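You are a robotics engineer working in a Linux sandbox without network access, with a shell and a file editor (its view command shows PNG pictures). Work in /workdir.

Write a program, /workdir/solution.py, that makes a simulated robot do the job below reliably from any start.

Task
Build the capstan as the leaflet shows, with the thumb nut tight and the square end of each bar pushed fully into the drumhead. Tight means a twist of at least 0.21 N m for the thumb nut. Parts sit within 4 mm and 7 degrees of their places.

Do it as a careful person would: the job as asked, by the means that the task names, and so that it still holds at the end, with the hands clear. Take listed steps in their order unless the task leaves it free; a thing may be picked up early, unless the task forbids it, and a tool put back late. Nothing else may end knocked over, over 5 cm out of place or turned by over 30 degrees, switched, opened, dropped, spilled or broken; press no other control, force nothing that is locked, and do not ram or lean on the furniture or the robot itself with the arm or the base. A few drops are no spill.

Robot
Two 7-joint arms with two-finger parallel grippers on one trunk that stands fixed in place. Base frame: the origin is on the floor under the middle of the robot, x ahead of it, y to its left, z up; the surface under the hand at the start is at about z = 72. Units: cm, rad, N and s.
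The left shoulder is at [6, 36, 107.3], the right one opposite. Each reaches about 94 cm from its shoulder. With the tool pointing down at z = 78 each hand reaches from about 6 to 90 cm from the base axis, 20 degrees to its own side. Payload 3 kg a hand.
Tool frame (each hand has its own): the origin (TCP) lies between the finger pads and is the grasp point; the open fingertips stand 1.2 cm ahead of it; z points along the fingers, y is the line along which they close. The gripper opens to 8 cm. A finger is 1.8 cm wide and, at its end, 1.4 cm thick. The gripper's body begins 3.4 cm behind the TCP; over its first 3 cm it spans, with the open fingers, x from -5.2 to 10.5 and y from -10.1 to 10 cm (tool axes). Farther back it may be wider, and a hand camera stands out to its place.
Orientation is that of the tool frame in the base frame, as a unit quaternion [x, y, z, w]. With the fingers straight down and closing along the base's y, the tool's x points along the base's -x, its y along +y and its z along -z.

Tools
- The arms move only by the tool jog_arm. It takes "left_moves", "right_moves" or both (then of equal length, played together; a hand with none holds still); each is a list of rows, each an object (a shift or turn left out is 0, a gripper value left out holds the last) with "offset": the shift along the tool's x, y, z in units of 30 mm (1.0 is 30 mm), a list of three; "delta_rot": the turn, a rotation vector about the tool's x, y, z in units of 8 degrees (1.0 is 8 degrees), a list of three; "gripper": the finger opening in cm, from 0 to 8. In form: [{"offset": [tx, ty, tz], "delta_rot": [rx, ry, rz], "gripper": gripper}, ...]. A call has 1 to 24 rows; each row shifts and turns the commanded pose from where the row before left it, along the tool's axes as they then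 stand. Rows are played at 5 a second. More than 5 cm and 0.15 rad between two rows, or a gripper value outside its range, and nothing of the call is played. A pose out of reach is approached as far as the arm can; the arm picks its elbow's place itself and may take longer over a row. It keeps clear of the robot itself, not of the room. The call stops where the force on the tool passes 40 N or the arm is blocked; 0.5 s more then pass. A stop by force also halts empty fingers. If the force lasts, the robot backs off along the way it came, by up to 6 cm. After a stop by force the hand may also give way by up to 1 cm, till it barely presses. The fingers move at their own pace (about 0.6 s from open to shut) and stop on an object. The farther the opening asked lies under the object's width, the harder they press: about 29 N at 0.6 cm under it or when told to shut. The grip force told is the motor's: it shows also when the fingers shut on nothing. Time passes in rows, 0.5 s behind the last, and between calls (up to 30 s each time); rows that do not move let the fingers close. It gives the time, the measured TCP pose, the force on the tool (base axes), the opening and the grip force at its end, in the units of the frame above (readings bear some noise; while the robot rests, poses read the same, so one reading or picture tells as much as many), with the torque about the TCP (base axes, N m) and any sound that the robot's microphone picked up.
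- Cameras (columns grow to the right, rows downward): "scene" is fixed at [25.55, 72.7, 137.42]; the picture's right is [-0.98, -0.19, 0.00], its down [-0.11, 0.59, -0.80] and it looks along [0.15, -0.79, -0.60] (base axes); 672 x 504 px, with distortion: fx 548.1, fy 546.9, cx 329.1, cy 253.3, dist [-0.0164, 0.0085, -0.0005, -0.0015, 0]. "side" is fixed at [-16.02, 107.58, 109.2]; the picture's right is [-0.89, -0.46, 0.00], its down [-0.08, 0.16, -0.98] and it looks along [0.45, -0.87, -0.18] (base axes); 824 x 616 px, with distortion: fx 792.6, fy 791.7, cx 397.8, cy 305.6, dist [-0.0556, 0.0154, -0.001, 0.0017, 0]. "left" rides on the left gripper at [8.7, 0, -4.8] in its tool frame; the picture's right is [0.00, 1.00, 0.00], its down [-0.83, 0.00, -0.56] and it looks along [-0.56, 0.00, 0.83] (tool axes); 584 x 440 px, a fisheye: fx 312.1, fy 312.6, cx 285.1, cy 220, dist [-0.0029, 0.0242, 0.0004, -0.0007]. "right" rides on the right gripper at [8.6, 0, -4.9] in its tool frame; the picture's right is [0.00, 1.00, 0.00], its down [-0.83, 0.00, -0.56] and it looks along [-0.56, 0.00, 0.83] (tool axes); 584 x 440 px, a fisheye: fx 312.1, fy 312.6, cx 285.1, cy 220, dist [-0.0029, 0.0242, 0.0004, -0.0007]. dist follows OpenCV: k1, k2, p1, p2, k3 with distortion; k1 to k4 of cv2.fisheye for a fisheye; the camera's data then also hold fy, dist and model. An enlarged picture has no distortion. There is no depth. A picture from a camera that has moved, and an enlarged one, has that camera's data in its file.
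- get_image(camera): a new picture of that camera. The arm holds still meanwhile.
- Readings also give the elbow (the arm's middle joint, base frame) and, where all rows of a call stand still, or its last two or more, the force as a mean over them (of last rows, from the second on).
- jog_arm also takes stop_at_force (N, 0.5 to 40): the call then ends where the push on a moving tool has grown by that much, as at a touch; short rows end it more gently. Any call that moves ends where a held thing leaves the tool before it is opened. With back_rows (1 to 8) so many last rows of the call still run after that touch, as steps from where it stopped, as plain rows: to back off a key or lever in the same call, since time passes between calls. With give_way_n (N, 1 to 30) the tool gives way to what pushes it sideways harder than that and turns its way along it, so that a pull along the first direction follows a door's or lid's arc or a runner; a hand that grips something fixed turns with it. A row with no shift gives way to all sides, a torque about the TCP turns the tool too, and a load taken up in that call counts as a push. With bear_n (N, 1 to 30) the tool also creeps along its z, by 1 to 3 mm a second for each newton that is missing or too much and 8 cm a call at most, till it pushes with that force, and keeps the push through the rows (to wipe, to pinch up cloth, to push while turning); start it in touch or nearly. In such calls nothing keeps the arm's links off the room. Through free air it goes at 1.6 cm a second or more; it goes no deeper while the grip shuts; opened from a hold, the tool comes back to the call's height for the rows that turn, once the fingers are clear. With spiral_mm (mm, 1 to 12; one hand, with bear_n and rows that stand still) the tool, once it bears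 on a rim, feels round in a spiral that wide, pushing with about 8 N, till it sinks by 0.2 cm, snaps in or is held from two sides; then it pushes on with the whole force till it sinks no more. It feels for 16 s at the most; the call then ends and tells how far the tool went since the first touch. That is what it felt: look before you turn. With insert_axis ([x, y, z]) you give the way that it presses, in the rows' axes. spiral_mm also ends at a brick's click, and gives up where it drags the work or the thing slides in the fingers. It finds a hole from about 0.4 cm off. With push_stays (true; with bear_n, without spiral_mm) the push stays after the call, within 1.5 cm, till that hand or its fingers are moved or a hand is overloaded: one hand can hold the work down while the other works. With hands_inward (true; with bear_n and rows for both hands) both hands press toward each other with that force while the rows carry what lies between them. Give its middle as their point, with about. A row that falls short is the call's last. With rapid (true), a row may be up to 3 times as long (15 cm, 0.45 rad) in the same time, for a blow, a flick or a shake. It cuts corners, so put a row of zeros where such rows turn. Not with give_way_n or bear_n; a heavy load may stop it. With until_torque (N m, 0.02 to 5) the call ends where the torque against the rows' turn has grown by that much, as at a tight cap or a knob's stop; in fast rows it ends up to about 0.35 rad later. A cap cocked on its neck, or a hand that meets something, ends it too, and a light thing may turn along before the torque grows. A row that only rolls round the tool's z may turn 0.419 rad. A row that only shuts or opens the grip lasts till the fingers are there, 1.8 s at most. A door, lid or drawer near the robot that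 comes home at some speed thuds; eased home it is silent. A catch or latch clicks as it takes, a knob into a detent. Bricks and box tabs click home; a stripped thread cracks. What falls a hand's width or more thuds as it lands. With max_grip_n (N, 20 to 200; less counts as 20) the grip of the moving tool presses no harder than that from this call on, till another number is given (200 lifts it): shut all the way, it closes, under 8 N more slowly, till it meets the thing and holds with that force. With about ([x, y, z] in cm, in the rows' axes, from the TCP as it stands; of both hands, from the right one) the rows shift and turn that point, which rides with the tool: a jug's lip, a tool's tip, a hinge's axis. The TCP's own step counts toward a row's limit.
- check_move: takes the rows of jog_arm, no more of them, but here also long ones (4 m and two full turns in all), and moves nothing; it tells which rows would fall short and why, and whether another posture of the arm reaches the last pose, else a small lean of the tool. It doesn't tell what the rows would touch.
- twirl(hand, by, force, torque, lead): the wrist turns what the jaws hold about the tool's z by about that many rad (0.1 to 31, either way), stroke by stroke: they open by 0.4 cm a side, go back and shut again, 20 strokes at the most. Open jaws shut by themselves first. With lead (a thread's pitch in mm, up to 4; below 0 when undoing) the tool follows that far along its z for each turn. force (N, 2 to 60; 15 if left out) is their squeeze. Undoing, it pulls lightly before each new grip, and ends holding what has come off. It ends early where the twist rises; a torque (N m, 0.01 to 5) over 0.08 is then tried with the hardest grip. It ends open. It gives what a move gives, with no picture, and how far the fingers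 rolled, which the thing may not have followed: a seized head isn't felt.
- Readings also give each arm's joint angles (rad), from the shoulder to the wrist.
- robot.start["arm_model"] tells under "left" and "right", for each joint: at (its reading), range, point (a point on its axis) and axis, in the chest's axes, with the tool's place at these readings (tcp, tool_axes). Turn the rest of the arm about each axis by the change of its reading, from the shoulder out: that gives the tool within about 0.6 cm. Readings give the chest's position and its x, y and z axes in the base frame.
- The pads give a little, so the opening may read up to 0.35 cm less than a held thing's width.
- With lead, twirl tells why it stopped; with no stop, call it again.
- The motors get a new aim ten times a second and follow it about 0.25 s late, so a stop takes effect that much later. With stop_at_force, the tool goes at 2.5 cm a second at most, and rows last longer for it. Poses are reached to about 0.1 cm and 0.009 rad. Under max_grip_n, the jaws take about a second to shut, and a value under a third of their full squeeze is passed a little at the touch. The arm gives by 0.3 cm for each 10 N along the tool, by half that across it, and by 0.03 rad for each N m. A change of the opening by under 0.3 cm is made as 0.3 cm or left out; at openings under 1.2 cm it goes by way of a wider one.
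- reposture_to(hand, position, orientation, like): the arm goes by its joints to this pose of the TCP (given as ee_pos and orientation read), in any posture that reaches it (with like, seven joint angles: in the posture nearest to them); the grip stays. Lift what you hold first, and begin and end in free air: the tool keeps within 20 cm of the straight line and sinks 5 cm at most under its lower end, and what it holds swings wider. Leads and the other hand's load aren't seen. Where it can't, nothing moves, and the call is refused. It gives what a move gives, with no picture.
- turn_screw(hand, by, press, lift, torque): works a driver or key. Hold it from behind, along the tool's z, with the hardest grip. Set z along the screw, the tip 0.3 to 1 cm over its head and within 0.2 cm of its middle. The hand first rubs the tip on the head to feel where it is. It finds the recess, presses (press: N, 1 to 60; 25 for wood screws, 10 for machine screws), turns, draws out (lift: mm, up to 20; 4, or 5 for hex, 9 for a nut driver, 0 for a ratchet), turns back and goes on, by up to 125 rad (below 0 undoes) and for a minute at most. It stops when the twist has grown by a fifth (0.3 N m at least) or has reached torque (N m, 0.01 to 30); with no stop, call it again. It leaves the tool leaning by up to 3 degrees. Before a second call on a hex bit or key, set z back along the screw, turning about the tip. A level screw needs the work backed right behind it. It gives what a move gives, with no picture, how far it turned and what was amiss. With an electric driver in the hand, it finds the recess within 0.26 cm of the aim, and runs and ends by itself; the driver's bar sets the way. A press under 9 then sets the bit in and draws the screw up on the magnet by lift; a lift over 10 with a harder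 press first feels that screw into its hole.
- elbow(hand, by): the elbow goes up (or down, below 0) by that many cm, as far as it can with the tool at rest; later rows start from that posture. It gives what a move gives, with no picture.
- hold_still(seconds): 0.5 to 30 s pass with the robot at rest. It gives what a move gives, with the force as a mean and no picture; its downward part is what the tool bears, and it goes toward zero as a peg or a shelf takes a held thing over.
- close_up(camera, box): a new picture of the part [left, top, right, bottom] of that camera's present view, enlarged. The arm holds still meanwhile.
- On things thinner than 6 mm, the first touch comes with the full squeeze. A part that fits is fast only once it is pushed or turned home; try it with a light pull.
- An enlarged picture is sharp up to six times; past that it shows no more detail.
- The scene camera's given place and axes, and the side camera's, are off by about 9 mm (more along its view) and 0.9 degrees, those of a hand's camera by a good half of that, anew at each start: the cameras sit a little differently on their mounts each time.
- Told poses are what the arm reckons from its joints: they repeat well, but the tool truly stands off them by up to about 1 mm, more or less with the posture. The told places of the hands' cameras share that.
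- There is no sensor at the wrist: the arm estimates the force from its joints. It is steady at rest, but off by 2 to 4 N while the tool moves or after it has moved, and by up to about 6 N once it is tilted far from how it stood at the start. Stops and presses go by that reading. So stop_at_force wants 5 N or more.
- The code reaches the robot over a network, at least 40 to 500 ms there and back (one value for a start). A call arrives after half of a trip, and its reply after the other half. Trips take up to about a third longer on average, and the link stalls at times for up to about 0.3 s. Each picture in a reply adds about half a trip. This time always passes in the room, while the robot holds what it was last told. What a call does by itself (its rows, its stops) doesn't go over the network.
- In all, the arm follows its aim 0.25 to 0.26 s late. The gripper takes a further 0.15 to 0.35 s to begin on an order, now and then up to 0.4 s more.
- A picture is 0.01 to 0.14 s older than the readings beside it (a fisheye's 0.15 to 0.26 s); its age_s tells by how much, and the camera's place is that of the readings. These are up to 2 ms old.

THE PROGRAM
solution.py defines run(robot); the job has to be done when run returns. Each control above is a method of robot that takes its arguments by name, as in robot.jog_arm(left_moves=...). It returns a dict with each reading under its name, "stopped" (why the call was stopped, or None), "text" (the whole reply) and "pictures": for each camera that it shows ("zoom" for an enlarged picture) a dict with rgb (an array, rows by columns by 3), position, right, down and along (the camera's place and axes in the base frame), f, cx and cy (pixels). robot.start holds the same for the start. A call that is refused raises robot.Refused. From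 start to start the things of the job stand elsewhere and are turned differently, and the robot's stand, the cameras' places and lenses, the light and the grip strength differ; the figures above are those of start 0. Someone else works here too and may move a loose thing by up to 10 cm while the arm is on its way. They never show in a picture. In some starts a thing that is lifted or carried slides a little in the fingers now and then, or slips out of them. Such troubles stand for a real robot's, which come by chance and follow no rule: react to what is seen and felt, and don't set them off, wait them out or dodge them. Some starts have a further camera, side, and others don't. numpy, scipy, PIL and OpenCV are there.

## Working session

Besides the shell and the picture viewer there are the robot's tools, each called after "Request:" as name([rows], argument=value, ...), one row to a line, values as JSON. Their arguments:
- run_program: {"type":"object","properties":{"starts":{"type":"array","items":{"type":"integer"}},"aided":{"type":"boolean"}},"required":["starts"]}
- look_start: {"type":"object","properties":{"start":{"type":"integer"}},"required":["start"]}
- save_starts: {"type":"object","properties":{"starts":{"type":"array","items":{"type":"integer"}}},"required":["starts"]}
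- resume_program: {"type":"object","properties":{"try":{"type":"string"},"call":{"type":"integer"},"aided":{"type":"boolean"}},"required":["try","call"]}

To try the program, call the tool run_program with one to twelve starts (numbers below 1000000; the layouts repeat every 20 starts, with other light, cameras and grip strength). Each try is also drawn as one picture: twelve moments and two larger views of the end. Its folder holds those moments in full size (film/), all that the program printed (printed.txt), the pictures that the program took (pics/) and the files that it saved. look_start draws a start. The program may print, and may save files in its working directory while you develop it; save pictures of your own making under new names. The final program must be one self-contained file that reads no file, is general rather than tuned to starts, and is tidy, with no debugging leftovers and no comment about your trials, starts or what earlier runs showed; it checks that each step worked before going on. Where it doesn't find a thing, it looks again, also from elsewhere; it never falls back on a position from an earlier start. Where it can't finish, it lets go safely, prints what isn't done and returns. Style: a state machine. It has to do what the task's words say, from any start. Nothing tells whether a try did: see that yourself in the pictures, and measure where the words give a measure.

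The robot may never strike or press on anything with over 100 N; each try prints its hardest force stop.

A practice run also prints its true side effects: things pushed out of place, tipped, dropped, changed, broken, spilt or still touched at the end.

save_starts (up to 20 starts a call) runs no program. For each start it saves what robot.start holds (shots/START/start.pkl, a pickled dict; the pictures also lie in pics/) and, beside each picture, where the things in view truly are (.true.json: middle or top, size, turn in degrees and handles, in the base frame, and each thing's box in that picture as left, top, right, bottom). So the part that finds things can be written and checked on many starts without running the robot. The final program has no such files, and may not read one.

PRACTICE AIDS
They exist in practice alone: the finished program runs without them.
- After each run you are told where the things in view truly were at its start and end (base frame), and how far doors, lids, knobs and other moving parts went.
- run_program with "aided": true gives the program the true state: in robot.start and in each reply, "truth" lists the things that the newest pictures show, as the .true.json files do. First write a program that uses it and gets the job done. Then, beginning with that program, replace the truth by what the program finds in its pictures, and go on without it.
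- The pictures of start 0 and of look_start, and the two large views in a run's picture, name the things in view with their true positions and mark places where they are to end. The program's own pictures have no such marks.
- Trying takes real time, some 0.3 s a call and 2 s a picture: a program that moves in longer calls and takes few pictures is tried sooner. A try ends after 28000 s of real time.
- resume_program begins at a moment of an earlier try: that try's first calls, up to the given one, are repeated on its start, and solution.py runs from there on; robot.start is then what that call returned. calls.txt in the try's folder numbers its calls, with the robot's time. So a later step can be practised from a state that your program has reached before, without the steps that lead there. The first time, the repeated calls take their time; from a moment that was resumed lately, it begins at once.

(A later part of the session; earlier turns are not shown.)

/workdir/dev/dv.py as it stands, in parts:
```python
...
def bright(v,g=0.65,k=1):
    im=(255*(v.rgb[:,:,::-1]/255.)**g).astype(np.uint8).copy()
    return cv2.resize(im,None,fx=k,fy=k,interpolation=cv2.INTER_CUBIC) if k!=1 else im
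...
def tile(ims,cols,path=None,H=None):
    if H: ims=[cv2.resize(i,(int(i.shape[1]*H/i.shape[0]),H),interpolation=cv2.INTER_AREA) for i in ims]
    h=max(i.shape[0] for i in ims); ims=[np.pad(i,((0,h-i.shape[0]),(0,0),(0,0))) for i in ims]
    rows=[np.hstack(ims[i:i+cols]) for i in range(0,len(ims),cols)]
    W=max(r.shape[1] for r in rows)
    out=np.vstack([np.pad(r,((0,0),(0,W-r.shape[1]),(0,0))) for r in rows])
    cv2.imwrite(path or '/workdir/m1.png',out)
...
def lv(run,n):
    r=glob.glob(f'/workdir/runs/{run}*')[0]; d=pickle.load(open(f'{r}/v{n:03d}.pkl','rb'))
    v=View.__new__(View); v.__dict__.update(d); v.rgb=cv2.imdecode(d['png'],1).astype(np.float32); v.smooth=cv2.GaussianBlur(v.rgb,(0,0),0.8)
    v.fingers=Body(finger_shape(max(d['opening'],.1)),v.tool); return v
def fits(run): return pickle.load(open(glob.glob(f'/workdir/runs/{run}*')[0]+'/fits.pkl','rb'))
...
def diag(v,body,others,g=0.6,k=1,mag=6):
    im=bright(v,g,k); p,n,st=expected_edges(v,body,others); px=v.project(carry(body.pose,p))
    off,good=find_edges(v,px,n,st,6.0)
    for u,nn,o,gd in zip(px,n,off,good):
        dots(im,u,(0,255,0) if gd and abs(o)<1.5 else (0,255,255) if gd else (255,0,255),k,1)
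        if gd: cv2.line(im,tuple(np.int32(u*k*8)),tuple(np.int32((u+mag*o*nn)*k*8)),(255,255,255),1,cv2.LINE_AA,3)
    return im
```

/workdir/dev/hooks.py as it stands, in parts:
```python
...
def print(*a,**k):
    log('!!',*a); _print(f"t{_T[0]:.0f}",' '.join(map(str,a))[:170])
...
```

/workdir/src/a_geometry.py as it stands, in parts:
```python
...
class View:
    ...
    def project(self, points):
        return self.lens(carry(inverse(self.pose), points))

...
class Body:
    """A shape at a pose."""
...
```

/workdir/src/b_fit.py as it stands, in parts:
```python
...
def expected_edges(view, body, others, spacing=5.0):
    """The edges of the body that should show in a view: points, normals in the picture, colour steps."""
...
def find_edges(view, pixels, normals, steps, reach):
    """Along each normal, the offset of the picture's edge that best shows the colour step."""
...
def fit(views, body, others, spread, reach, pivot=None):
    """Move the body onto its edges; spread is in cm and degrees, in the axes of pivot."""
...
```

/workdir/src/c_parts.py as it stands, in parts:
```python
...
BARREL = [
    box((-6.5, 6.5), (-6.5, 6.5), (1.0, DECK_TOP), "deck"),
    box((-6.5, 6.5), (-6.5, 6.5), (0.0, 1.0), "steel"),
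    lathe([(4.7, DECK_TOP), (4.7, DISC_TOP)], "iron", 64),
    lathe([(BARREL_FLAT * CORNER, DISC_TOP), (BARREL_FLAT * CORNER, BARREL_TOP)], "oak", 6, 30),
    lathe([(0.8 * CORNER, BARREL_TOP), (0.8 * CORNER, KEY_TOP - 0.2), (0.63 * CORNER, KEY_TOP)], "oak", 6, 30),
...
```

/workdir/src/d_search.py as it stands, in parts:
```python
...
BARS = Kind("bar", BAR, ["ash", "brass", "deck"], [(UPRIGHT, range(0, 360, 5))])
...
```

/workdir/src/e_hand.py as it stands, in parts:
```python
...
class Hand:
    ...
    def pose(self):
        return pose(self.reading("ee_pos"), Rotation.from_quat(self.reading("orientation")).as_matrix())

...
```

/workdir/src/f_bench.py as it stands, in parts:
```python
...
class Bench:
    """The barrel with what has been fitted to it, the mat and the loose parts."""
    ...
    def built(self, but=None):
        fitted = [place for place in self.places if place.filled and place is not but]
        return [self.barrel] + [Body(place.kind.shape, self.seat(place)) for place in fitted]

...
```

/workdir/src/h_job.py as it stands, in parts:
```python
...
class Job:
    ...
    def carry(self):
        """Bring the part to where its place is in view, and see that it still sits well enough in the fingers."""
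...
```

```bash
cd /workdir/runs/; for s in 20 23 24 25 27 28 30 31 39; do echo == $s; awk '/STATE push_bar/{p=1; printf "\n%s %s %s %s: ", $4,$11,$12,$13} /STATE (check|recover)/{if(p) printf " -> %s", $2; p=0} /hold/{h=$0} p&&/holes/{gsub(/np.float64/,""); printf "%s | %s | ", substr($0,4,24), h} p&&/gap/{gsub(/[\[\]]/," "); printf "(%s %s)", $2,$4}' 031_start$s/log.txt | cut -c1-330; echo; done
```

```text
== 20

699.4 bar 4 right: holes ((0.25), (0.194071 |    hold [0.08 0.02 0.04] [ 0.1 -0.3 -0.2] | (0.11 0.05)(0.1 0.05) -> check
745.7 bar 5 right: holes ((0.5), (0.1668474 |    hold [-0.03 -0.06 -0.3 ] [-0.3  0.1  0.2] | (2.32 0.12)(2.32 0.12)(2.32 0.24)(2.32 0.24)(2.25 -0.15)(2.18 -0.2)(2.3 0.45)(2.3 0.45)(2.26 0.23)(2.25 0.22)(2.29 0.08)(2.28 0.09)(2.07 -0.21)(1.78 -0.27)(-0.14 -0.28) -> check
844.2 bar 2 right: holes ((-0.25), (0.18953 |    hold [-0.06 -0.04  0.04] [0.  0.3 0.2] | (-0.08 0.09) -> check
897.4 bar 1 right: holes ((-0.25), (0.13182 |    hold [ 0.09  0.   -0.02] [ 0.   0.2 -0. ] | (0.06 0.11) -> check
950.2 bar 6 right: holes ((0.25), (0.131685 |    hold [ 0.02 -0.08  0.01] [ 0.1 -0.2  0.3] | (0.71 0.07)(-0. 0.09) -> check
998.1 bar 3 right: holes ((-0.25), (0.14758 |    hold [ 0.03  0.01 -0.03] [-0.2 -0.2 -0. ] | (0.08 0.07) -> check

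== 23

606.5 bar 4 right: holes ((2.25), (0.187400 |    hold [0.04 0.01 0.01] [ 0.1 -0.1 -0.3] | (0.05 0.03) -> check
651.0 bar 3 right: holes ((1.25), (0.225647 |    hold [-0.   -0.05 -0.07] [-0.  -0.2  0.2] | (1.28 -0.03)(-0. -0.05) -> check
727.8 bar 3 right: holes ((14.25), (0.13035 |    hold [-0.01  0.03 -0.04] [-0.3 -0.  -0.2] | (2.49 0.2)(2.48 0.21)(2.51 0.22)(2.45 0.35)(2.41 0.32)(2.4 0.24)(2.31 0.25)(2.46 0.25)(2.48 0.25) -> recover
765.0 bar 3 right: holes ((13.75), (0.14479 |    hold [ 0.07  0.03 -0.57] [-0.3 -7.7 -0.3] | (2.67 0.12)(2.61 0.11)(2.64 0.16)(2.67 0.15)(2.69 0.16)(2.5 0.18)(2.47 0.18)(2.64 0.14)(2.64 0.12) -> recover
802.3 bar 3 right: holes ((13.75), (0.15188 |    hold [ 0.07  0.03 -0.56] [-0.3 -8.1 -0.2] | (2.68 0.14)(2.73 0.12)(2.58 0.12)(2.45 0.14)(2.44 0.13)(2.5 0.13)(2.44 0.18)(2.44 0.18)(2.42 0.21)(2.42 0.21)(2.65 0.13)(2.67 0.15) -> recover
857.2 bar 3 right: holes ((13.5), (0.160054 |    hold [ 0.04  0.03 -0.57] [-0.3 -8.5 -0.1] | (2.58 0.15)(2.57 0.11)(2.62 0.12)(2.6 0.1)(2.39 0.17)(2.38 0.17)(2.38 0.15)(2.38 0.15)(2.44 0.17)(2.43 0.16)(2.45 0.12) -> recover
898.9 bar 3 right: holes ((13.5), (0.163397 |    hold [ 0.05  0.03 -0.56] [-0.3 -8.6 -0.1] | (2.86 0.17)(2.86 0.23)(2.84 0.02)(2.8 0.12)(2.76 0.23)(2.73 0.14)(2.72 -0.03) -> recover
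945.7 bar 3 right: holes ((13.25), (0.16450 |    hold [-0.43  0.03 -0.58] [-0.3 -9.6 -0.2] | (2.53 0.1)(2.53 0.09)(2.61 0.23)(2.61 0.23)(2.62 0.08)(2.54 0.23)(2.53 0.21)(2.55 0.18)(2.54 0.17)(2.56 0.12)(2.55 0.11)(2.59 0.02) -> recover
985.4 bar 3 right: holes ((1.25), (0.274915 |    hold [-0.44  0.02 -0.57] [-0.3 -9.3 -0.2] | (1.83 0.09)(1.82 0.09)(1.83 0.33)(1.82 0.32)(1.82 -0.08)(1.81 -0.09)(1.81 0.39)(1.82 0.42)(1.8 0.16)(1.8 0.16)(1.81 0.19)(1.8 0.18)(1.78 -0.22)(1.78 -0.24) -> recover
1056.0 bar 3 right: holes ((1.25), (0.243751 |    hold [-0.44  0.02 -0.57] [-0.3 -9.2 -0.1] | (1.85 0.1)(1.85 0.09)(1.82 0.27)(1.82 0.26)(1.81 -0.08)(1.81 -0.09)(1.83 0.42)(1.83 0.43)(1.8 0.13)(1.8 0.14)(1.79 0.15)(1.79 0.15)(1.79 -0.24)(1.79 -0.25) -> recover
1111.7 bar 3 right: holes ((1.0), (0.2622035 |    hold [-0.44  0.03 -0.57] [-0.3 -9.  -0.2] | (1.92 0.14)(1.91 0.13)(1.89 0.17)(1.89 0.16)(1.89 -0.08)(1.89 -0.09)(1.87 0.42)(1.87 0.42)(1.88 0.22)(1.87 0.22)(1.88 0.17)(1.88 0.17)(1.86 -0.23)(1.86 -0.24)

== 24

707.2 bar 5 right: holes ((0.0), (0.1942996 |    hold [-0.08  0.01  0.  ] [-0.1 -0.  -0.2] | (2.28 0.04)(2.3 0.06)(2.46 0.31)(2.46 0.31)(0.06 -0.01) -> check
761.2 bar 3 right: holes ((-0.75), (0.23976 |    hold [-0.01  0.02  0.02] [ 0.1 -0.3 -0. ] | (-0.01 0.05) -> check
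850.9 bar 3 right: holes ((11.5), (0.137471 |    hold [-0.04 -0.02 -0.02] [-0.  -0.2  0.2] |  -> recover
863.5 bar 3 right: holes ((11.25), (0.12304 |    hold [-0.06 -0.01 -0.01] [-0.  -0.1  0.1] | (2.69 0.59)(2.6 0.62)(2.6 0.61)(2.61 0.66)(2.57 0.64)(2.58 0.62)(2.54 0.65)(2.53 0.62) -> recover
986.5 bar 2 right: holes ((-0.75), (0.17263 |    hold [-0.02 -0.06 -0.08] [ 0.1 -0.1  0.3] | (1.6 0.01)(-0.05 0.02) -> check
1027.8 bar 4 right: holes ((-0.25), (0.13658 |    hold [ 0.03 -0.02 -0.06] [0.1 0.2 0. ] | (0.05 0.03) -> check
1067.5 bar 6 right: holes ((-0.25), (0.13241 |    hold [ 0.   -0.   -0.06] [ 0.1 -0.  -0.1] | (0.02 0.04) -> check
1168.2 bar 3 right: holes ((-1.0), (0.172218 |    hold [-0.08 -0.03 -0.  ] [0.3 0.1 0.1] | (0.04 -0.) -> check

== 25

717.0 bar 3 right: holes ((-0.5), (0.107461 |    hold [-0.04 -0.01  0.01] [0.  0.1 0.4] | (-0.03 0.01) -> check
757.2 bar 4 right: holes ((-0.25), (0.14561 |    hold [-0.04 -0.   -0.05] [-0.1  0.3  0.4] | (0.06 0.04) -> check
829.2 bar 2 right: holes ((-0.75), (0.07289 |    hold [0.01 0.02 0.04] [-0.1  0.   0.4] | (1.22 0.01)(0.09 -0.01) -> check
872.0 bar 5 right: holes ((-0.5), (0.164688 |    hold [ 0.04  0.07 -0.03] [-0.1  0.1 -0. ] | (2.27 0.04)(2.01 0.03)(2.03 0.05)(2.43 0.33)(2.42 0.36)(2.38 -0.1)(2.38 -0.09)(2.43 0.35)(2.42 0.37)(2.24 0.14)(0.01 0.07) -> check
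935.7 bar 4 right: holes ((-12.75), (0.1622 |    hold [ 0.01 -0.01 -0.02] [-0.1 -0.2  0.6] | (2.82 0.56)(2.73 0.55)(2.73 0.55)(2.71 0.55)(2.7 0.54)(2.67 0.55)(2.68 0.57)(2.67 0.57) -> recover
970.3 bar 4 right: holes ((-12.75), (0.1373 |    hold [ 0.03 -0.   -0.04] [-0.1 -0.2  0.5] | (2.43 0.47)(2.42 0.48)(2.52 0.47)(2.53 0.5)(2.62 0.46)(2.65 0.48)(2.65 0.47)(2.63 0.49) -> recover
1004.9 bar 4 right: holes ((-12.75), (0.1666 |    hold [ 0.04 -0.   -0.04] [-0.1 -0.3  0.5] | (2.7 0.41)(2.69 0.38)(2.7 0.4)(2.69 0.42)(2.7 0.41)(2.68 0.38)(2.65 0.4)(2.64 0.41) -> recover
1050.8 bar 4 right: holes ((-12.75), (0.1404 |    hold [ 0.05 -0.02 -0.07] [-0.1 -0.2  0.6] | (2.66 0.38)(2.61 0.38)(2.65 0.37)(2.65 0.38)(2.5 0.4)(2.4 0.39)(2.57 0.37)(2.58 0.4)(2.58 0.39) -> recover
1087.4 bar 4 right: holes ((-12.5), (0.14096 |    hold [ 0.04 -0.01 -0.09] [-0.1 -0.9  0.6] | (2.71 0.31)(2.7 0.32)(2.66 0.32)(2.65 0.32)(2.63 0.34)(2.64 0.31)(2.64 0.27)(2.63 0.27) -> recover
1133.8 bar 4 right: holes ((-12.5), (0.13645 |    hold [ 0.06 -0.02 -0.08] [-0.1 -0.7  0.6] | (2.57 0.24)(2.56 0.24)(2.57 0.25)(2.57 0.21)(2.6 0.35)(2.59 0.35)(2.59 0.36)(2.59 0.32)(2.56 0.29) -> recover
1170.2 bar 4 right: holes ((-12.5), (0.14898 |    hold [ 0.04 -0.02 -0.06] [-0.1 -1.9  0.6] | (3.03 0.21)(3.01 0.22)(3. 0.08)(2.77 0.35)(2.76 0.32)(2.77 0.19)(2.78 0.15) -> recover
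1237.3 bar 4 left: holes ((-0.5), (0.171522 |    hold [-0.01 -0.02 -0.03] [ 0.1 -0.6  0. ] | (0.05 0.07) -> check
1282.5 bar 3 right: holes ((-14.0), (0.06107 |    hold [-0.12 -0.08 -0.37] [-0.3 -0.   0.7] | (2.47 0.32)(2.39 0.32)(2.64 0.31)(2.65 0.31)(2.4 0.39)(2.39 0.39)(2.53 0.33)(2.36 0.32)(2.36 0.32)(2.48 0.33)(2.46 0.33) -> recover
1321.0 bar 3 right: holes ((-14.25), (0.0509 |    hold [ 0.02 -0.08 -0.94] [-0.3 -7.8  1.1] | (2.6 0.15)(2.6 0.16)(2.61 0.19)(2.64 0.19)(2.48 0.38)(2.47 0.38)(2.67 0.21)(2.67 0.17)(2.68 0.17) -> recover
1354.3 bar 3 right: holes ((-3.75), (0.01123 |    hold [ 0.23 -0.08 -1.45] [ -0.4 -15.5   1.1] | (2.5 0.07)(2.49 0.09)(2.55 0.23)(2.65 0.01)(2.64 0.29)(2.6 0.19)(2.56 0.1)(2.54 0.1)(2.6 0.02) -> recover
1401.3 bar 3 right: holes ((-23.0), (0.03894 |    hold [-0.26 -0.07 -1.46] [ -0.4 -15.8   0.8] | (2.09 0.22)(2.09 0.21)(2.09 0.16)(2.06 0.16)(2.19 -0.03)(2.06 -0.01)(2.06 -0.02)(2.06 0.23)(2.06 0.23)(2.03 0.1)(2.04 0.11)(2.03 0.16)(2.03 0.15)(2.46 -0.15)(2.11 -0.11)(2.03 -0.15) -> recover
1452.0 bar 3 right: holes ((-7.0), (0.006168 |    hold [-0.25 -0.08 -1.48] [ -0.4 -15.5   1.2] | (2.02 0.05)(2.01 0.07)(1.96 0.3)(1.94 0.31)(1.99 -0.2)(1.98 -0.19)(0.62 0.56)(0.46 0.59)(0.08 0.65) -> check

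== 27

553.0 bar 1 right: holes ((-0.25), (0.18835 |    hold [-0.02 -0.01 -0.07] [-0.1 -0.1  0. ] | (2.27 -0.02)(2.25 -0.03)(2.38 0.35)(2.36 0.33)(-0.03 -0.06) -> check
607.8 bar 5 right: holes ((0.25), (0.202508 |    hold [-0.   -0.06 -0.79] [-0.1  0.   0.2] | (2.53 0.1)(2.5 0.13)(2.47 0.25)(2.47 0.27)(2.49 -0.14)(2.47 -0.11)(2.43 0.38)(2.4 0.39)(2.33 0.12)(2.33 0.16)(2.41 0.16)(2.4 0.17)(2.38 -0.31)(2.38 -0.31) -> recover
657.0 bar 5 right: holes ((0.0), (0.1882407 |    hold [ 0.11 -0.07 -1.37] [-0.1 -8.1  0.5] | (0.63 0.29)(0.24 0.32)(0.24 0.32) -> check
749.8 bar 4 right: holes ((0.25), (0.191319 |    hold [0.04 0.02 0.01] [ 0.1 -0.5 -0.2] | (0.02 -0.02) -> check
801.7 bar 2 right: holes ((-0.25), (0.18083 |    hold [ 0.   -0.03 -0.01] [-0.2 -0.1  0.3] | (2.28 0.)(0.3 0.02)(0.04 0.01) -> check
846.6 bar 5 right: holes ((-6.0), (0.175505 |    hold [ 0.03 -0.02  0.06] [0.1 0.2 0.1] | (2.47 0.12)(2.47 0.12)(2.46 0.27)(2.46 0.28)(2.44 -0.08)(2.46 -0.15)(2.45 0.43)(2.44 0.42)(2.37 0.13)(2.34 0.13)(2.42 0.11)(2.42 0.11)(2.43 -0.23)(2.43 -0.22) -> recover
894.3 bar 5 right: holes ((0.0), (0.1601840 |    hold [0.04 0.01 0.07] [0.1 0.7 0. ] | (0.04 0.04) -> check
947.6 bar 6 right: holes ((0.25), (0.149337 |    hold [0.06 0.   0.  ] [ 0.2 -0.1  0.1] | (0.08 0.06) -> check

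== 28

580.1 bar 4 right: holes ((0.5), (0.1323531 |    hold [ 0.05 -0.   -0.01] [ 0.1 -0.3 -0. ] | (0.1 0.02) -> check
626.0 bar 2 right: holes ((-0.25), (0.18833 |    hold [0.04 0.   0.14] [0.2 0.4 0. ] | (0.02 0.06) -> check
725.2 bar 3 right: holes ((-0.25), (0.15257 |    hold [ 0.05  0.02 -0.08] [ 0.1 -0.4 -0.1] | (0.29 0.1)(0.04 0.11) -> check
770.2 bar 5 right: holes ((0.5), (0.1566151 |    hold [-0.03 -0.03  0.03] [ 0.2 -0.4  0. ] | (0.02 0.03) -> check
818.4 bar 6 right: holes ((0.0), (0.1346375 |    hold [ 0.07 -0.02 -0.01] [ 0.1 -0.4  0.1] | (2.27 0.07)(2.28 0.08)(2.41 0.31)(2.4 0.3)(-0.01 -0.) -> check
883.0 bar 1 right: holes ((-0.25), (0.13039 |    hold [ 0.13 -0.01  0.04] [ 0.1 -0.6  0.1] | (2.26 0.)(0.04 0.01) -> check

== 30

667.5 bar 2 right: holes ((-0.25), (0.14633 |    hold [ 0.03  0.01 -0.41] [-0.3 -2.   0. ] | (2.4 0.12)(2.4 0.13)(2.38 0.22)(2.38 0.23)(2.38 -0.15)(2.37 -0.16)(2.4 0.47)(2.39 0.48)(2.38 0.13)(2.37 0.13)(2.35 0.11)(2.35 0.1)(2.35 -0.21)(2.35 -0.21) -> recover
724.8 bar 2 right: holes ((-0.25), (0.14370 |    hold [ 0.05  0.02 -0.4 ] [-0.3 -2.1 -0.1] | (2.44 0.07)(2.43 0.07)(2.45 0.23)(2.45 0.23)(2.43 -0.1)(2.43 -0.1)(2.43 0.4)(2.42 0.39)(2.43 0.2)(2.43 0.21)(2.42 0.08)(2.41 0.08)(2.31 -0.28)(0.98 -0.33)(0.96 -0.33) -> recover
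783.6 bar 2 right: holes ((0.0), (0.1509437 |    hold [ 0.04  0.02 -0.4 ] [-0.3 -3.7 -0.1] | (2.43 0.08)(2.43 0.07)(2.44 0.2)(2.43 0.19)(2.27 -0.15)(2.25 -0.12)(2.45 0.47)(2.44 0.47)(2.41 0.18)(2.41 0.19)(2.4 0.13)(2.4 0.13)(2.27 -0.24)(2.19 -0.17) -> recover
884.9 bar 2 left: holes ((-0.25), (0.19014 |    hold [ 0.05  0.   -0.06] [-0.2 -0.2 -0.1] | (0.03 0.02) -> check

== 31

637.0 bar 5 right: holes ((-0.25), (0.12847 |    hold [ 0.03 -0.02  0.06] [0.1 1.1 0. ] | (0.08 0.12) -> check
683.5 bar 3 right: holes ((-0.5), (0.173175 |    hold [-0.02 -0.01  0.02] [-0.1 -0.1  0. ] | (0.03 -0.01) -> check
759.9 bar 2 right: holes ((-0.5), (0.174918 |    hold [ 0.11  0.01 -0.05] [ 0.1  0.1 -0.2] | (-0.03 0.04) -> check
802.7 bar 4 right: holes ((0.25), (0.062622 |    hold [ 0.05 -0.    0.01] [ 0.1 -0.2 -0. ] | (0.13 0.04)(0.13 0.04) -> check
846.0 bar 5 right: holes ((12.5), (0.076687 |    hold [ 0.05  0.   -0.  ] [-0.2  0.5 -0.1] | (2.45 0.55)(2.45 0.58)(2.58 0.57)(2.61 0.61)(2.57 0.56)(2.68 0.58)(2.67 0.59)(2.7 0.55) -> recover
887.2 bar 5 right: holes ((12.25), (0.08871 |    hold [0.06 0.   0.01] [-0.2  1.1 -0.1] | (2.6 0.52)(2.42 0.57)(2.43 0.57)(2.59 0.59)(2.62 0.56)(2.55 0.53)(2.61 0.55)(2.63 0.55)(2.71 0.54) -> recover
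930.6 bar 5 right: holes ((-12.0), (0.12805 |    hold [ 0.03 -0.02  0.51] [-0.2  6.8  0.2] | (3.03 0.65)(2.99 0.66)(2.99 0.69)(2.61 0.71)(2.37 0.75)(2.36 0.73)(2.45 0.74)(2.51 0.73)(2.6 0.71) -> recover
987.0 bar 5 right: holes ((-12.25), (0.1168 |    hold [0.07 0.01 0.48] [-0.2  8.1 -0.1] | (2.84 1.05)(2.41 1.07)(2.42 1.06)(2.42 1.07) -> recover
1034.4 bar 5 right: holes ((-11.75), (0.1160 |    hold [ 0.04 -0.    0.44] [-0.2  8.6  0. ] | (2.75 0.56)(2.67 0.54)(2.71 0.59)(2.74 0.59)(2.64 0.57)(2.57 0.58)(2.61 0.62)(2.64 0.6)(2.66 0.6) -> recover
1075.0 bar 5 right: holes ((-12.0), (0.12900 |    hold [0.06 0.01 0.47] [-0.2  9.7 -0.1] | (2.44 0.59)(2.42 0.6)(2.5 0.61)(2.57 0.61)(2.59 0.59)(2.62 0.6)(2.66 0.58)(2.72 0.61) -> recover
1130.2 bar 5 right: holes ((-12.0), (0.08687 |    hold [ 0.07 -0.02  0.54] [-0.1 11.3  0.1] | (3. 0.55)(2.9 0.6)(2.89 0.61)(2.89 0.6)(2.77 0.58)(2.68 0.59)(2.67 0.61)(2.69 0.61)(2.7 0.62) -> recover
1171.5 bar 5 right: holes ((-11.75), (0.0599 |    hold [0.1  0.01 0.57] [-0.1 12.  -0.1] | (2.76 0.6)(2.45 0.63)(2.44 0.63)(2.53 0.61)(2.59 0.62)(2.59 0.63)(2.65 0.59)(2.68 0.61)(2.7 0.6)(8.59 -7.21)

== 39

729.1 bar 1 right: holes ((0.25), (0.082908 |    hold [-0.06  0.01  0.05] [ 0.1  0.7 -0. ] | (-0.01 0.04) -> check
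773.0 bar 5 right: holes ((1.0), (0.1178817 |    hold [-0.04 -0.13  0.01] [ 0.1 -0.   0.7] | (-0.01 0.07) -> check
845.1 bar 4 right: holes ((-0.5), (0.163763 |    hold [0.06 0.02 0.03] [-0.2 -0.4  0. ] | (0.13 0.04)(0.13 0.04) -> check
957.2 bar 2 right: holes ((0.0), (0.1821877 |    hold [ 0.06 -0.    0.02] [-0.3  0.7  0.1] | (0.09 0.07) -> check
1001.1 bar 4 right: holes ((-11.5), (0.13543 |    hold [ 0.03  0.02 -0.04] [ 0.2 -0.2 -0. ] | (2.33 0.28)(2.32 0.29)(2.68 0.25)(2.68 0.25)(2.33 0.4)(2.33 0.4)(2.59 0.3)(2.59 0.3)(2.58 0.28) -> recover
1096.1 bar 4 right: holes ((-11.5), (0.10216 |    hold [0.52 0.02 0.07] [0.2 0.7 0. ] | (2.84 0.44)(2.84 0.45)(2.83 0.43)(2.82 0.46)(2.83 0.44)(2.83 0.42)(2.81 0.4)(2.8 0.37) -> recover
1135.2 bar 4 right: holes ((-11.5), (0.11027 |    hold [0.53 0.02 0.13] [0.2 0.7 0. ] | (2.84 0.4)(2.84 0.4)(2.83 0.4)(2.81 0.41)(2.85 0.44)(2.79 0.36)(2.81 0.4)(2.8 0.38) -> recover
1215.5 bar 4 right: holes ((-11.5), (0.10084 |    hold [0.5  0.02 0.15] [0.2 2.7 0. ] | (2.79 0.43)(2.79 0.45)(2.79 0.43)(2.76 0.41)(2.76 0.45)(2.76 0.4)(2.76 0.38)(2.75 0.39) -> recover
1294.6 bar 4 right: holes ((-11.5), (0.09868 |    hold [0.02 0.02 0.21] [0.2 2.8 0. ] | (2.39 0.39)(2.31 0.42)(2.6 0.4)(2.63 0.41)(2.29 0.47)(2.29 0.49)(2.5 0.43)(2.58 0.43)(2.57 0.42)
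```

```bash
cd /workdir/runs/; for s in 23 24 25 31 39 27 28 30; do echo == $s; awk '/STATE (check|inspect).*bar/{p=1; print $2,$4,$11,$12,$13; next} /STATE/{p=0} p&&/fit#|holes/{print}' 031_start$s/log.txt | head -22 | cut -c1-150; done
```

```text
== 23
check 619.4 bar 4 right
  fit#89 BARREL [86] share 0.78 at [53.99  5.03 72.9 ] d [0.06 0.03 0.02] [ 0.   0.  -0.1]
  refit#90 BAR [86] share 0.65 at [54.01  3.   81.77] d [ 0.03 -0.04 -0.01] [0.1 0.3 0.5]
check 665.0 bar 3 right
  fit#97 BARREL [92] share 0.73 at [53.96  5.02 72.9 ] d [ 0.    0.02 -0.04] [0.  0.  0.1]
  refit#98 BAR [92] share 0.94 at [50.96  3.15 81.77] d [1.49 0.03 0.01] [-0.  -0.1  0.1]
inspect 666.6 bar 3 right
  fit#99 BARREL [93, 94] share 0.94 at [54.    5.01 72.9 ] d [-0.01 -0.04 -0.01] [-0.  0. -0.]
  fit#100 DRUMHEAD [94] share 0.00 at [53.99  5.02 80.48] d [ 0. -0.  0.] [-0. -0.  0.]
   holes (np.float64(1.5), np.float64(0.06647175428096955))
  refit#101 BAR [93, 94] share 0.00 at [53.94  6.99 81.67] d [0. 0. 0.] [-0. -0. -0.]
  refit#102 BAR [93, 94] share 0.00 at [52.24  5.96 81.67] d [-0. -0.  0.] [ 0.  0. -0.]
  refit#103 BAR [93, 94] share 0.00 at [52.29  3.98 81.67] d [ 0. -0.  0.] [-0.  0.  0.]
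  refit#104 BAR [93, 94] share 0.00 at [54.05  3.04 81.67] d [0. 0. 0.] [ 0.  0. -0.]
  refit#105 BAR [93, 94] share 0.00 at [55.75  4.08 81.67] d [-0.  0.  0.] [ 0.  0. -0.]
  refit#106 BAR [93, 94] share 0.00 at [55.69  6.05 81.67] d [0. 0. 0.] [ 0. -0. -0.]
== 24
check 728.4 bar 5 right
  fit#102 BARREL [95] share 0.74 at [48.97  0.09 72.89] d [-0.02 -0.02  0.02] [-0.   0.  -0.1]
  refit#103 BAR [95] share 0.59 at [50.78 -1.   81.74] d [ 0.07 -0.04 -0.  ] [0.1 0.3 0.4]
check 773.1 bar 3 right
  fit#110 BARREL [101] share 0.73 at [48.92  0.08 72.9 ] d [-0.01 -0.04  0.03] [-0.   0.  -0.1]
  refit#111 BAR [101] share 0.77 at [46.32 -1.39 81.77] d [0.99 0.03 0.02] [-0.  -0.1  0.4]
inspect 774.6 bar 3 right
  fit#112 BARREL [102, 103] share 0.91 at [48.82  0.19 72.91] d [0.12 0.11 0.01] [-0.   0.   0.4]
  fit#113 DRUMHEAD [103] share 0.00 at [48.81  0.21 80.49] d [0. 0. 0.] [ 0. -0.  0.]
   holes (np.float64(-1.5), np.float64(0.06291743982468083))
  refit#114 BAR [102, 103] share 0.00 at [48.87  2.18 81.67] d [ 0. -0.  0.] [-0.  0. -0.]
  refit#115 BAR [102, 103] share 0.00 at [47.12  1.24 81.67] d [ 0. -0.  0.] [0. 0. 0.]
  refit#116 BAR [102, 103] share 0.00 at [47.07 -0.73 81.68] d [ 0. -0.  0.] [-0. -0. -0.]
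  refit#117 BAR [102, 103] share 0.00 at [48.76 -1.76 81.68] d [-0.  0.  0.] [-0. -0. -0.]
  refit#118 BAR [102, 103] share 0.00 at [50.5  -0.82 81.68] d [-0. -0.  0.] [-0. -0.  0.]
  refit#119 BAR [102, 103] share 0.00 at [50.55  1.15 81.68] d [-0.  0.  0.] [-0.  0.  0.]
inspect 902.3 bar 3 right
  fit#143 BARREL [124, 125] share 0.85 at [48.88  0.25 72.89] d [ 0.13  0.04 -0.02] [0.  0.  0.3]
  fit#144 DRUMHEAD [125] share 0.54 at [48.92  0.27 80.49] d [ 0.02 -0.03 -0.  ] [0. 0. 0.]
   holes (np.float64(-0.5), np.float64(0.05991679199306562))
  refit#145 BAR [124, 125] share 0.00 at [48.94  2.27 81.74] d [-0. -0.  0.] [-0. -0. -0.]
  refit#146 BAR [124, 125] share 0.00 at [47.2   1.29 81.74] d [-0. -0.  0.] [-0.  0. -0.]
== 25
check 729.0 bar 3 right
  fit#101 BARREL [98] share 0.75 at [58.89 10.05 72.9 ] d [ 0.01 -0.02 -0.03] [-0.   0.1  0. ]
  refit#102 BAR [98] share 1.00 at [57.11  9.05 81.75] d [-0.   -0.01  0.  ] [ 0.  -0.   0.1]
check 768.6 bar 4 right
  fit#109 BARREL [104] share 0.00 at [58.83 10.02 72.88] d [0. 0. 0.] [ 0. -0. -0.]
inspect 770.1 bar 4 right
  fit#110 BARREL [105, 106] share 0.89 at [58.87 10.06 72.95] d [ 0.04 -0.04  0.06] [-0.  -0.  -0.4]
  fit#111 DRUMHEAD [106] share 0.00 at [58.85 10.07 80.52] d [0. 0. 0.] [-0. -0.  0.]
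   holes (np.float64(-1.5), np.float64(0.0478394782307829))
  refit#112 BAR [105, 106] share 0.00 at [58.86 12.03 81.75] d [0. 0. 0.] [ 0.  0. -0.]
  refit#113 BAR [105, 106] share 0.00 at [57.14 11.06 81.75] d [0. 0. 0.] [ 0.  0. -0.]
  refit#114 BAR [105, 106] share 0.00 at [57.12  9.1  81.75] d [-0.  0.  0.] [-0. -0. -0.]
  refit#115 BAR [105, 106] share 0.00 at [58.84  8.1  81.75] d [ 0.  0. -0.] [ 0. -0. -0.]
  refit#116 BAR [105, 106] share 0.00 at [60.57  9.08 81.75] d [0. 0. 0.] [-0.  0. -0.]
  refit#117 BAR [105, 106] share 0.00 at [60.58 11.04 81.75] d [ 0. -0.  0.] [-0. -0. -0.]
check 842.0 bar 2 right
  fit#128 BARREL [115] share 0.72 at [58.93 10.02 72.89] d [ 0.04 -0.05 -0.04] [-0.  -0.   0.1]
  refit#129 BAR [115] share 0.69 at [57.18 11.06 81.75] d [ 0.01 -0.02  0.02] [-0.1 -0.   0.1]
check 905.2 bar 5 right
  fit#136 BARREL [121] share 0.76 at [58.9  10.04 72.91] d [ 0.01 -0.03  0.02] [-0.  -0.  -0.1]
  refit#137 BAR [121] share 0.61 at [60.65  8.94 81.79] d [ 0.06 -0.04  0.02] [ 0.3 -0.   1.1]
check 1249.5 bar 4 left
== 31
check 649.6 bar 5 right
  fit#93 BARREL [90] share 0.72 at [49.06 -4.96 72.86] d [-0.02 -0.02  0.  ] [-0.  -0.  -0.1]
  refit#94 BAR [90] share 0.62 at [50.87 -6.01 81.74] d [0.07 0.   0.01] [-0.   0.5 -0.3]
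check 696.0 bar 3 right
  fit#101 BARREL [96] share 0.76 at [49.05 -4.93 72.86] d [-0.02 -0.06 -0.03] [ 0.  -0.  -0.5]
  refit#102 BAR [96] share 0.00 at [47.3  -5.96 81.74] d [ 0. -0. -0.] [ 0. -0.  0.]
inspect 697.5 bar 3 right
  fit#103 BARREL [97, 98] share 0.67 at [49.05 -4.9  72.81] d [ 0.03 -0.01 -0.05] [0.  0.  0.2]
  fit#104 DRUMHEAD [98] share 0.00 at [49.05 -4.89 80.41] d [ 0.  0. -0.] [ 0. -0. -0.]
   holes (np.float64(0.0), np.float64(0.11243154800110365))
  refit#105 BAR [97, 98] share 0.00 at [49.05 -2.81 81.66] d [ 0.  0. -0.] [ 0. -0. -0.]
  refit#106 BAR [97, 98] share 0.00 at [47.28 -3.85 81.66] d [-0.  0.  0.] [ 0. -0. -0.]
  refit#107 BAR [97, 98] share 0.00 at [47.28 -5.93 81.66] d [-0.  0. -0.] [-0.  0.  0.]
  refit#108 BAR [97, 98] share 0.00 at [49.06 -6.97 81.66] d [ 0. -0.  0.] [0. 0. 0.]
  refit#109 BAR [97, 98] share 0.00 at [50.83 -5.92 81.66] d [-0.  0.  0.] [ 0. -0. -0.]
  refit#110 BAR [97, 98] share 0.00 at [50.83 -3.85 81.66] d [-0.  0.  0.] [ 0. -0. -0.]
check 772.4 bar 2 right
  fit#121 BARREL [109] share 0.73 at [49.02 -4.9  72.88] d [ 0.01 -0.03  0.01] [-0. -0. -0.]
  refit#122 BAR [109] share 0.66 at [47.27 -3.91 81.72] d [ 0.02  0.02 -0.03] [ 0.1  0.7 -0. ]
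check 816.7 bar 4 right
  fit#129 BARREL [115] share 0.76 at [49.07 -4.97 72.89] d [-0.11 -0.15  0.03] [ 0.   0.  -0.5]
  refit#130 BAR [115] share 0.68 at [49.05 -7.03 81.74] d [ 0.05 -0.03 -0.03] [ 0.1  0.4 -0.2]
== 39
check 741.8 bar 1 right
  fit#99 BARREL [96] share 0.81 at [68.93 -0.06 72.9 ] d [-0.01 -0.02  0.  ] [-0.  0. -0.]
  refit#100 BAR [96] share 0.87 at [68.94  1.99 81.74] d [ 0.03 -0.   -0.02] [-0.1  0.7  0.2]
check 785.4 bar 5 right
  fit#107 BARREL [102] share 0.78 at [68.94 -0.06 72.9 ] d [ 0.02 -0.03  0.  ] [-0.  0. -0.]
  refit#108 BAR [102] share 0.63 at [71.98 -1.8  81.76] d [ 1.49 -0.    0.  ] [-0.1  0.1 -0.2]
inspect 787.0 bar 5 right
  fit#109 BARREL [103, 104] share 0.82 at [68.95 -0.06 72.94] d [ 0.   -0.01  0.04] [-0.  0.  0.]
  fit#110 DRUMHEAD [104] share 0.48 at [68.93 -0.03 80.53] d [0.03 0.01 0.01] [-0. -0.  0.]
   holes (np.float64(0.5), np.float64(0.12868411927669676))
  refit#111 BAR [103, 104] share 0.00 at [68.94  1.98 81.74] d [-0.  0.  0.] [0. 0. 0.]
  refit#112 BAR [103, 104] share 0.00 at [67.21  0.98 81.74] d [ 0. -0.  0.] [ 0.  0. -0.]
  refit#113 BAR [103, 104] share 0.00 at [67.2  -1.02 81.74] d [-0. -0.  0.] [0. 0. 0.]
  refit#114 BAR [103, 104] share 0.00 at [68.93 -2.03 81.74] d [-0. -0.  0.] [-0. -0.  0.]
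  refit#115 BAR [103, 104] share 0.00 at [70.65 -1.03 81.74] d [0. 0. 0.] [-0. -0. -0.]
  refit#116 BAR [103, 104] share 0.00 at [70.66  0.97 81.74] d [ 0. -0.  0.] [-0.  0. -0.]
check 859.2 bar 4 right
  fit#125 BARREL [113] share 0.00 at [68.97 -0.02 73.07] d [0. 0. 0.] [-0.  0.  0.]
inspect 860.3 bar 4 right
  fit#126 BARREL [114, 115] share 0.79 at [68.99 -0.08 72.99] d [-0.06 -0.02 -0.08] [-0.  -0.  -0.2]
  fit#127 DRUMHEAD [115] share 0.00 at [68.98 -0.07 80.45] d [0. 0. 0.] [ 0. -0.  0.]
   holes (np.float64(-1.5), np.float64(0.045131503609638274))
== 27
check 573.7 bar 1 right
  fit#89 BARREL [86] share 0.77 at [58.91  5.03 72.97] d [-0.04  0.    0.05] [0. 0. 0.]
  refit#90 BAR [86] share 0.83 at [58.9   7.04 81.83] d [ 0.01  0.02 -0.01] [ 0.1  0.7 -0.3]
check 671.0 bar 5 right
  fit#102 BARREL [96] share 0.00 at [58.67  5.   72.93] d [0. 0. 0.] [-0.  0. -0.]
inspect 672.5 bar 5 right
  fit#103 BARREL [97, 98] share 0.86 at [58.72  4.92 72.85] d [-0.08 -0.05 -0.08] [-0.  -0.  -0.2]
  fit#104 DRUMHEAD [98] share 0.78 at [58.7   4.88 80.45] d [-0.05  0.02  0.02] [-0.  0.  0.]
   holes (np.float64(1.25), np.float64(0.017215364045910158))
  refit#105 BAR [97, 98] share 0.93 at [58.79  6.95 81.68] d [-0.   -0.03  0.03] [-0.   0.4  0.5]
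  refit#106 BAR [97, 98] share 0.00 at [56.99  5.98 81.66] d [0. 0. 0.] [-0.  0. -0.]
  refit#107 BAR [97, 98] share 0.00 at [56.95  3.96 81.66] d [0. 0. 0.] [-0.  0.  0.]
  refit#108 BAR [97, 98] share 0.00 at [58.68  2.91 81.66] d [0. 0. 0.] [-0. -0.  0.]
  refit#109 BAR [97, 98] share 0.00 at [60.45  3.88 81.66] d [-0.  0.  0.] [0. 0. 0.]
  refit#110 BAR [97, 98] share 0.00 at [60.49  5.9  81.66] d [0. 0. 0.] [ 0.  0. -0.]
inspect 706.7 bar 5 left
  fit#121 BARREL [105, 106] share 0.87 at [58.71  4.89 72.87] d [-0.   -0.03  0.01] [-0.   0.  -0.2]
  fit#122 DRUMHEAD [106] share 0.56 at [58.75  4.88 80.49] d [-0.02 -0.04  0.02] [0. 0. 0.]
   holes (np.float64(2.0), np.float64(0.017828264810933525))
  refit#123 BAR [105, 106] share 0.78 at [58.8   6.91 81.69] d [-0.   -0.05 -0.01] [0.1 0.8 0.1]
  refit#124 BAR [105, 106] share 0.00 at [56.99  5.94 81.7 ] d [ 0. -0.  0.] [ 0.  0. -0.]
  refit#125 BAR [105, 106] share 0.00 at [56.94  3.93 81.7 ] d [0. 0. 0.] [0. 0. 0.]
== 28
check 593.0 bar 4 right
  fit#89 BARREL [86] share 0.75 at [48.92  5.05 72.92] d [-0.04 -0.02  0.06] [ 0. -0. -0.]
  refit#90 BAR [86] share 0.64 at [48.88  3.02 81.82] d [ 0.01 -0.04  0.03] [-0.  -0.4 -0.4]
check 639.1 bar 2 right
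  fit#97 BARREL [92] share 0.70 at [48.97  5.09 72.93] d [-0.11  0.03 -0.02] [-0.  -0.  -0.5]
  refit#98 BAR [92] share 0.74 at [45.92  6.85 81.8 ] d [ 1.48 -0.03  0.04] [-0.1 -0.3  0.2]
inspect 640.2 bar 2 right
  fit#99 BARREL [93, 94] share 0.70 at [48.96  5.1  72.92] d [ 0.    0.01 -0.  ] [0.  0.  0.2]
  fit#100 DRUMHEAD [94] share 0.00 at [48.95  5.09 80.5 ] d [ 0. -0.  0.] [-0.  0. -0.]
   holes (np.float64(0.0), np.float64(0.05835299404928031))
  refit#101 BAR [93, 94] share 0.00 at [48.94  7.05 81.7 ] d [ 0. -0.  0.] [-0. -0.  0.]
  refit#102 BAR [93, 94] share 0.00 at [47.24  6.06 81.7 ] d [-0.  0.  0.] [ 0. -0. -0.]
  refit#103 BAR [93, 94] share 0.00 at [47.25  4.1  81.7 ] d [ 0. -0. -0.] [0. 0. 0.]
  refit#104 BAR [93, 94] share 0.00 at [48.95  3.12 81.7 ] d [0. 0. 0.] [-0. -0. -0.]
  refit#105 BAR [93, 94] share 0.00 at [50.64  4.11 81.7 ] d [ 0. -0.  0.] [ 0. -0. -0.]
  refit#106 BAR [93, 94] share 0.00 at [50.64  6.07 81.7 ] d [-0.  0.  0.] [-0. -0.  0.]
inspect 678.8 bar 2 left
  fit#115 BARREL [101, 102] share 0.84 at [48.99  5.05 72.9 ] d [ 0.04 -0.03 -0.02] [-0.   0.  -0.3]
  fit#116 DRUMHEAD [102] share 0.53 at [48.97  5.03 80.51] d [-0.02  0.02  0.01] [-0.  0.  0.]
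   holes (np.float64(0.0), np.float64(0.052107677131101475))
  refit#117 BAR [101, 102] share 0.00 at [48.97  7.03 81.76] d [0. 0. 0.] [-0.  0.  0.]
  refit#118 BAR [101, 102] share 0.95 at [47.23  6.06 81.75] d [ 0.02 -0.02 -0.01] [-0.   1.3 -0.2]
== 30
check 899.1 bar 2 left
  fit#108 BARREL [102] share 0.00 at [54.1   0.02 72.95] d [-0.  0.  0.] [0. 0. 0.]
inspect 900.9 bar 2 left
  fit#109 BARREL [103, 104] share 0.00 at [54.1   0.04 72.95] d [ 0.02  0.   -0.  ] [-0.  0.  0.]
inspect 928.8 bar 2 right
  fit#112 BARREL [107, 108] share 0.00 at [54.03 -0.06 72.94] d [-0.08  0.07 -0.  ] [-0.  -0.  -0.1]
inspect 949.5 bar 2 right
  fit#115 BARREL [111, 112] share 0.00 at [54.13  0.03 72.95] d [ 0.01 -0.03  0.  ] [-0. -0. -0.]
inspect 969.9 bar 2 right
  fit#118 BARREL [115, 116] share 0.00 at [54.12  0.02 72.95] d [-0.   -0.02  0.  ] [-0.  -0.  -0.1]
inspect 989.6 bar 2 right
  fit#121 BARREL [119, 120] share 0.00 at [54.05  0.   72.94] d [-0.02  0.05 -0.  ] [0. 0. 0.]
inspect 1011.9 bar 2 right
  fit#124 BARREL [123, 124] share 0.00 at [54.12  0.01 72.95] d [-0.01 -0.01  0.01] [-0.  -0.  -0.1]
inspect 1030.7 bar 2 right
  fit#127 BARREL [127, 128] share 0.00 at [54.15 -0.04 72.95] d [-0.06 -0.05  0.  ] [ 0. -0.  0.]
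inspect 1051.5 bar 2 right
  fit#130 BARREL [131, 132] share 0.00 at [54.1   0.02 72.94] d [-0.01  0.   -0.  ] [-0.  0.  0.]
inspect 1072.0 bar 2 right
  fit#133 BARREL [135, 136] share 0.00 at [54.12  0.02 72.94] d [-0.   -0.01 -0.  ] [0. 0. 0.]
```

```bash
cd /workdir; python3 -c "
exec(open('dev/dv.py').read())
ims=[bright(lv('031_start23',n)) for n in (92,93,94)]+[bright(lv('031_start30',n)) for n in (102,103,104)]+[bright(lv('031_start25',n)) for n in (104,105,106)]
tile(ims,3,H=400)
for n in (92,93,94): v=lv('031_start23',n); print(v.rgb.shape,v.focal,v.centre,v.fisheye,v.dist,v.pose[:3,3])
"
```

```text
(584, 584, 3) [509. 509.] [274.5 236. ] False [0. 0. 0. 0. 0.] [41.392 -2.742 92.048]
(584, 584, 3) [410. 410.] [328.6 280.1] False [0. 0. 0. 0. 0.] [39.017 -0.943 99.636]
(584, 584, 3) [394. 394.] [311.6 288.6] False [0. 0. 0. 0. 0.] [50.707 20.91  99.647]
```

View /workdir/m1.png

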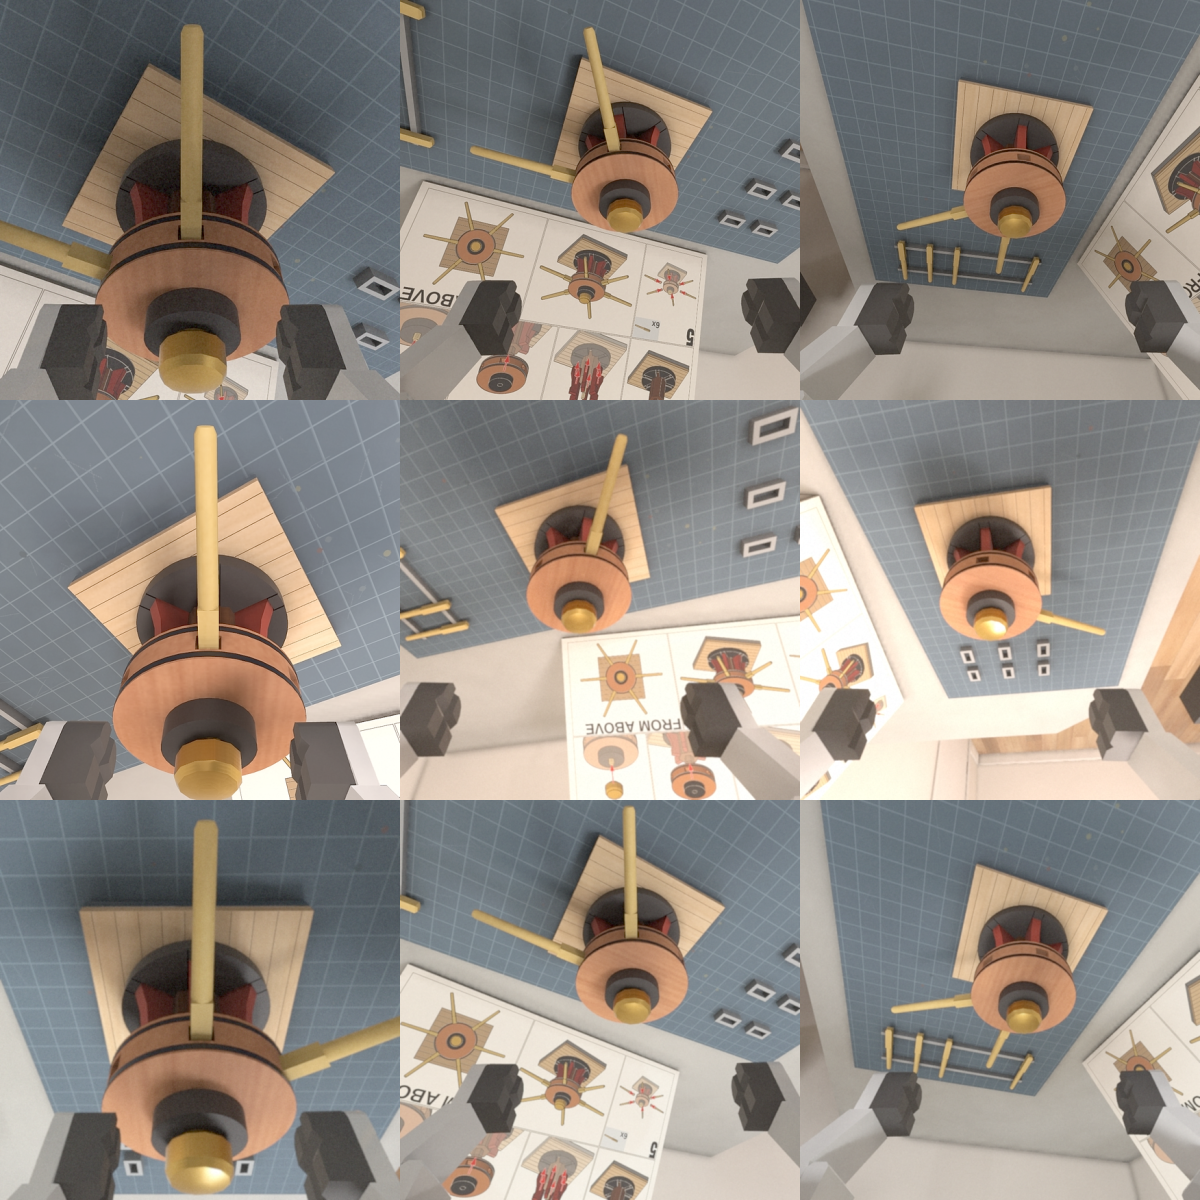

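```bash
cd /workdir; cat > dev/t32.py <<'E'
exec(open('dev/dv.py').read())
F=fits('031_start23')
vs=[lv('031_start23',n) for n in (93,94)]
B=Body(BARREL,F[99][3])
bench=Bench(B,None)
for p in bench.places:
    if p.kind is not BARS: p.filled=True
ims=[]
for k in (100,103,104):
    name,ns,p0,p1,r=F[k]; b=Body(globals()[name],p0); others=[x for x in bench.built() if x.shape is not b.shape]
    for v in vs:
        pts,n,st=expected_edges(v,b,others); off,good=find_edges(v,v.project(carry(b.pose,pts)),n,st,6.); print(k,len(pts),good.sum())
        ims.append(diag(v,b,others))
    print(fit(vs,Body(b.shape,p0),others,(0.15,0.15,0.15,2,2,2),0.4))
tile(ims,3,H=500)
E
python3 dev/t32.py
```

```text
100 117 60
100 99 43
0.6
103 0 0
103 0 0
0.0
104 31 31
104 0 0
0.0
```

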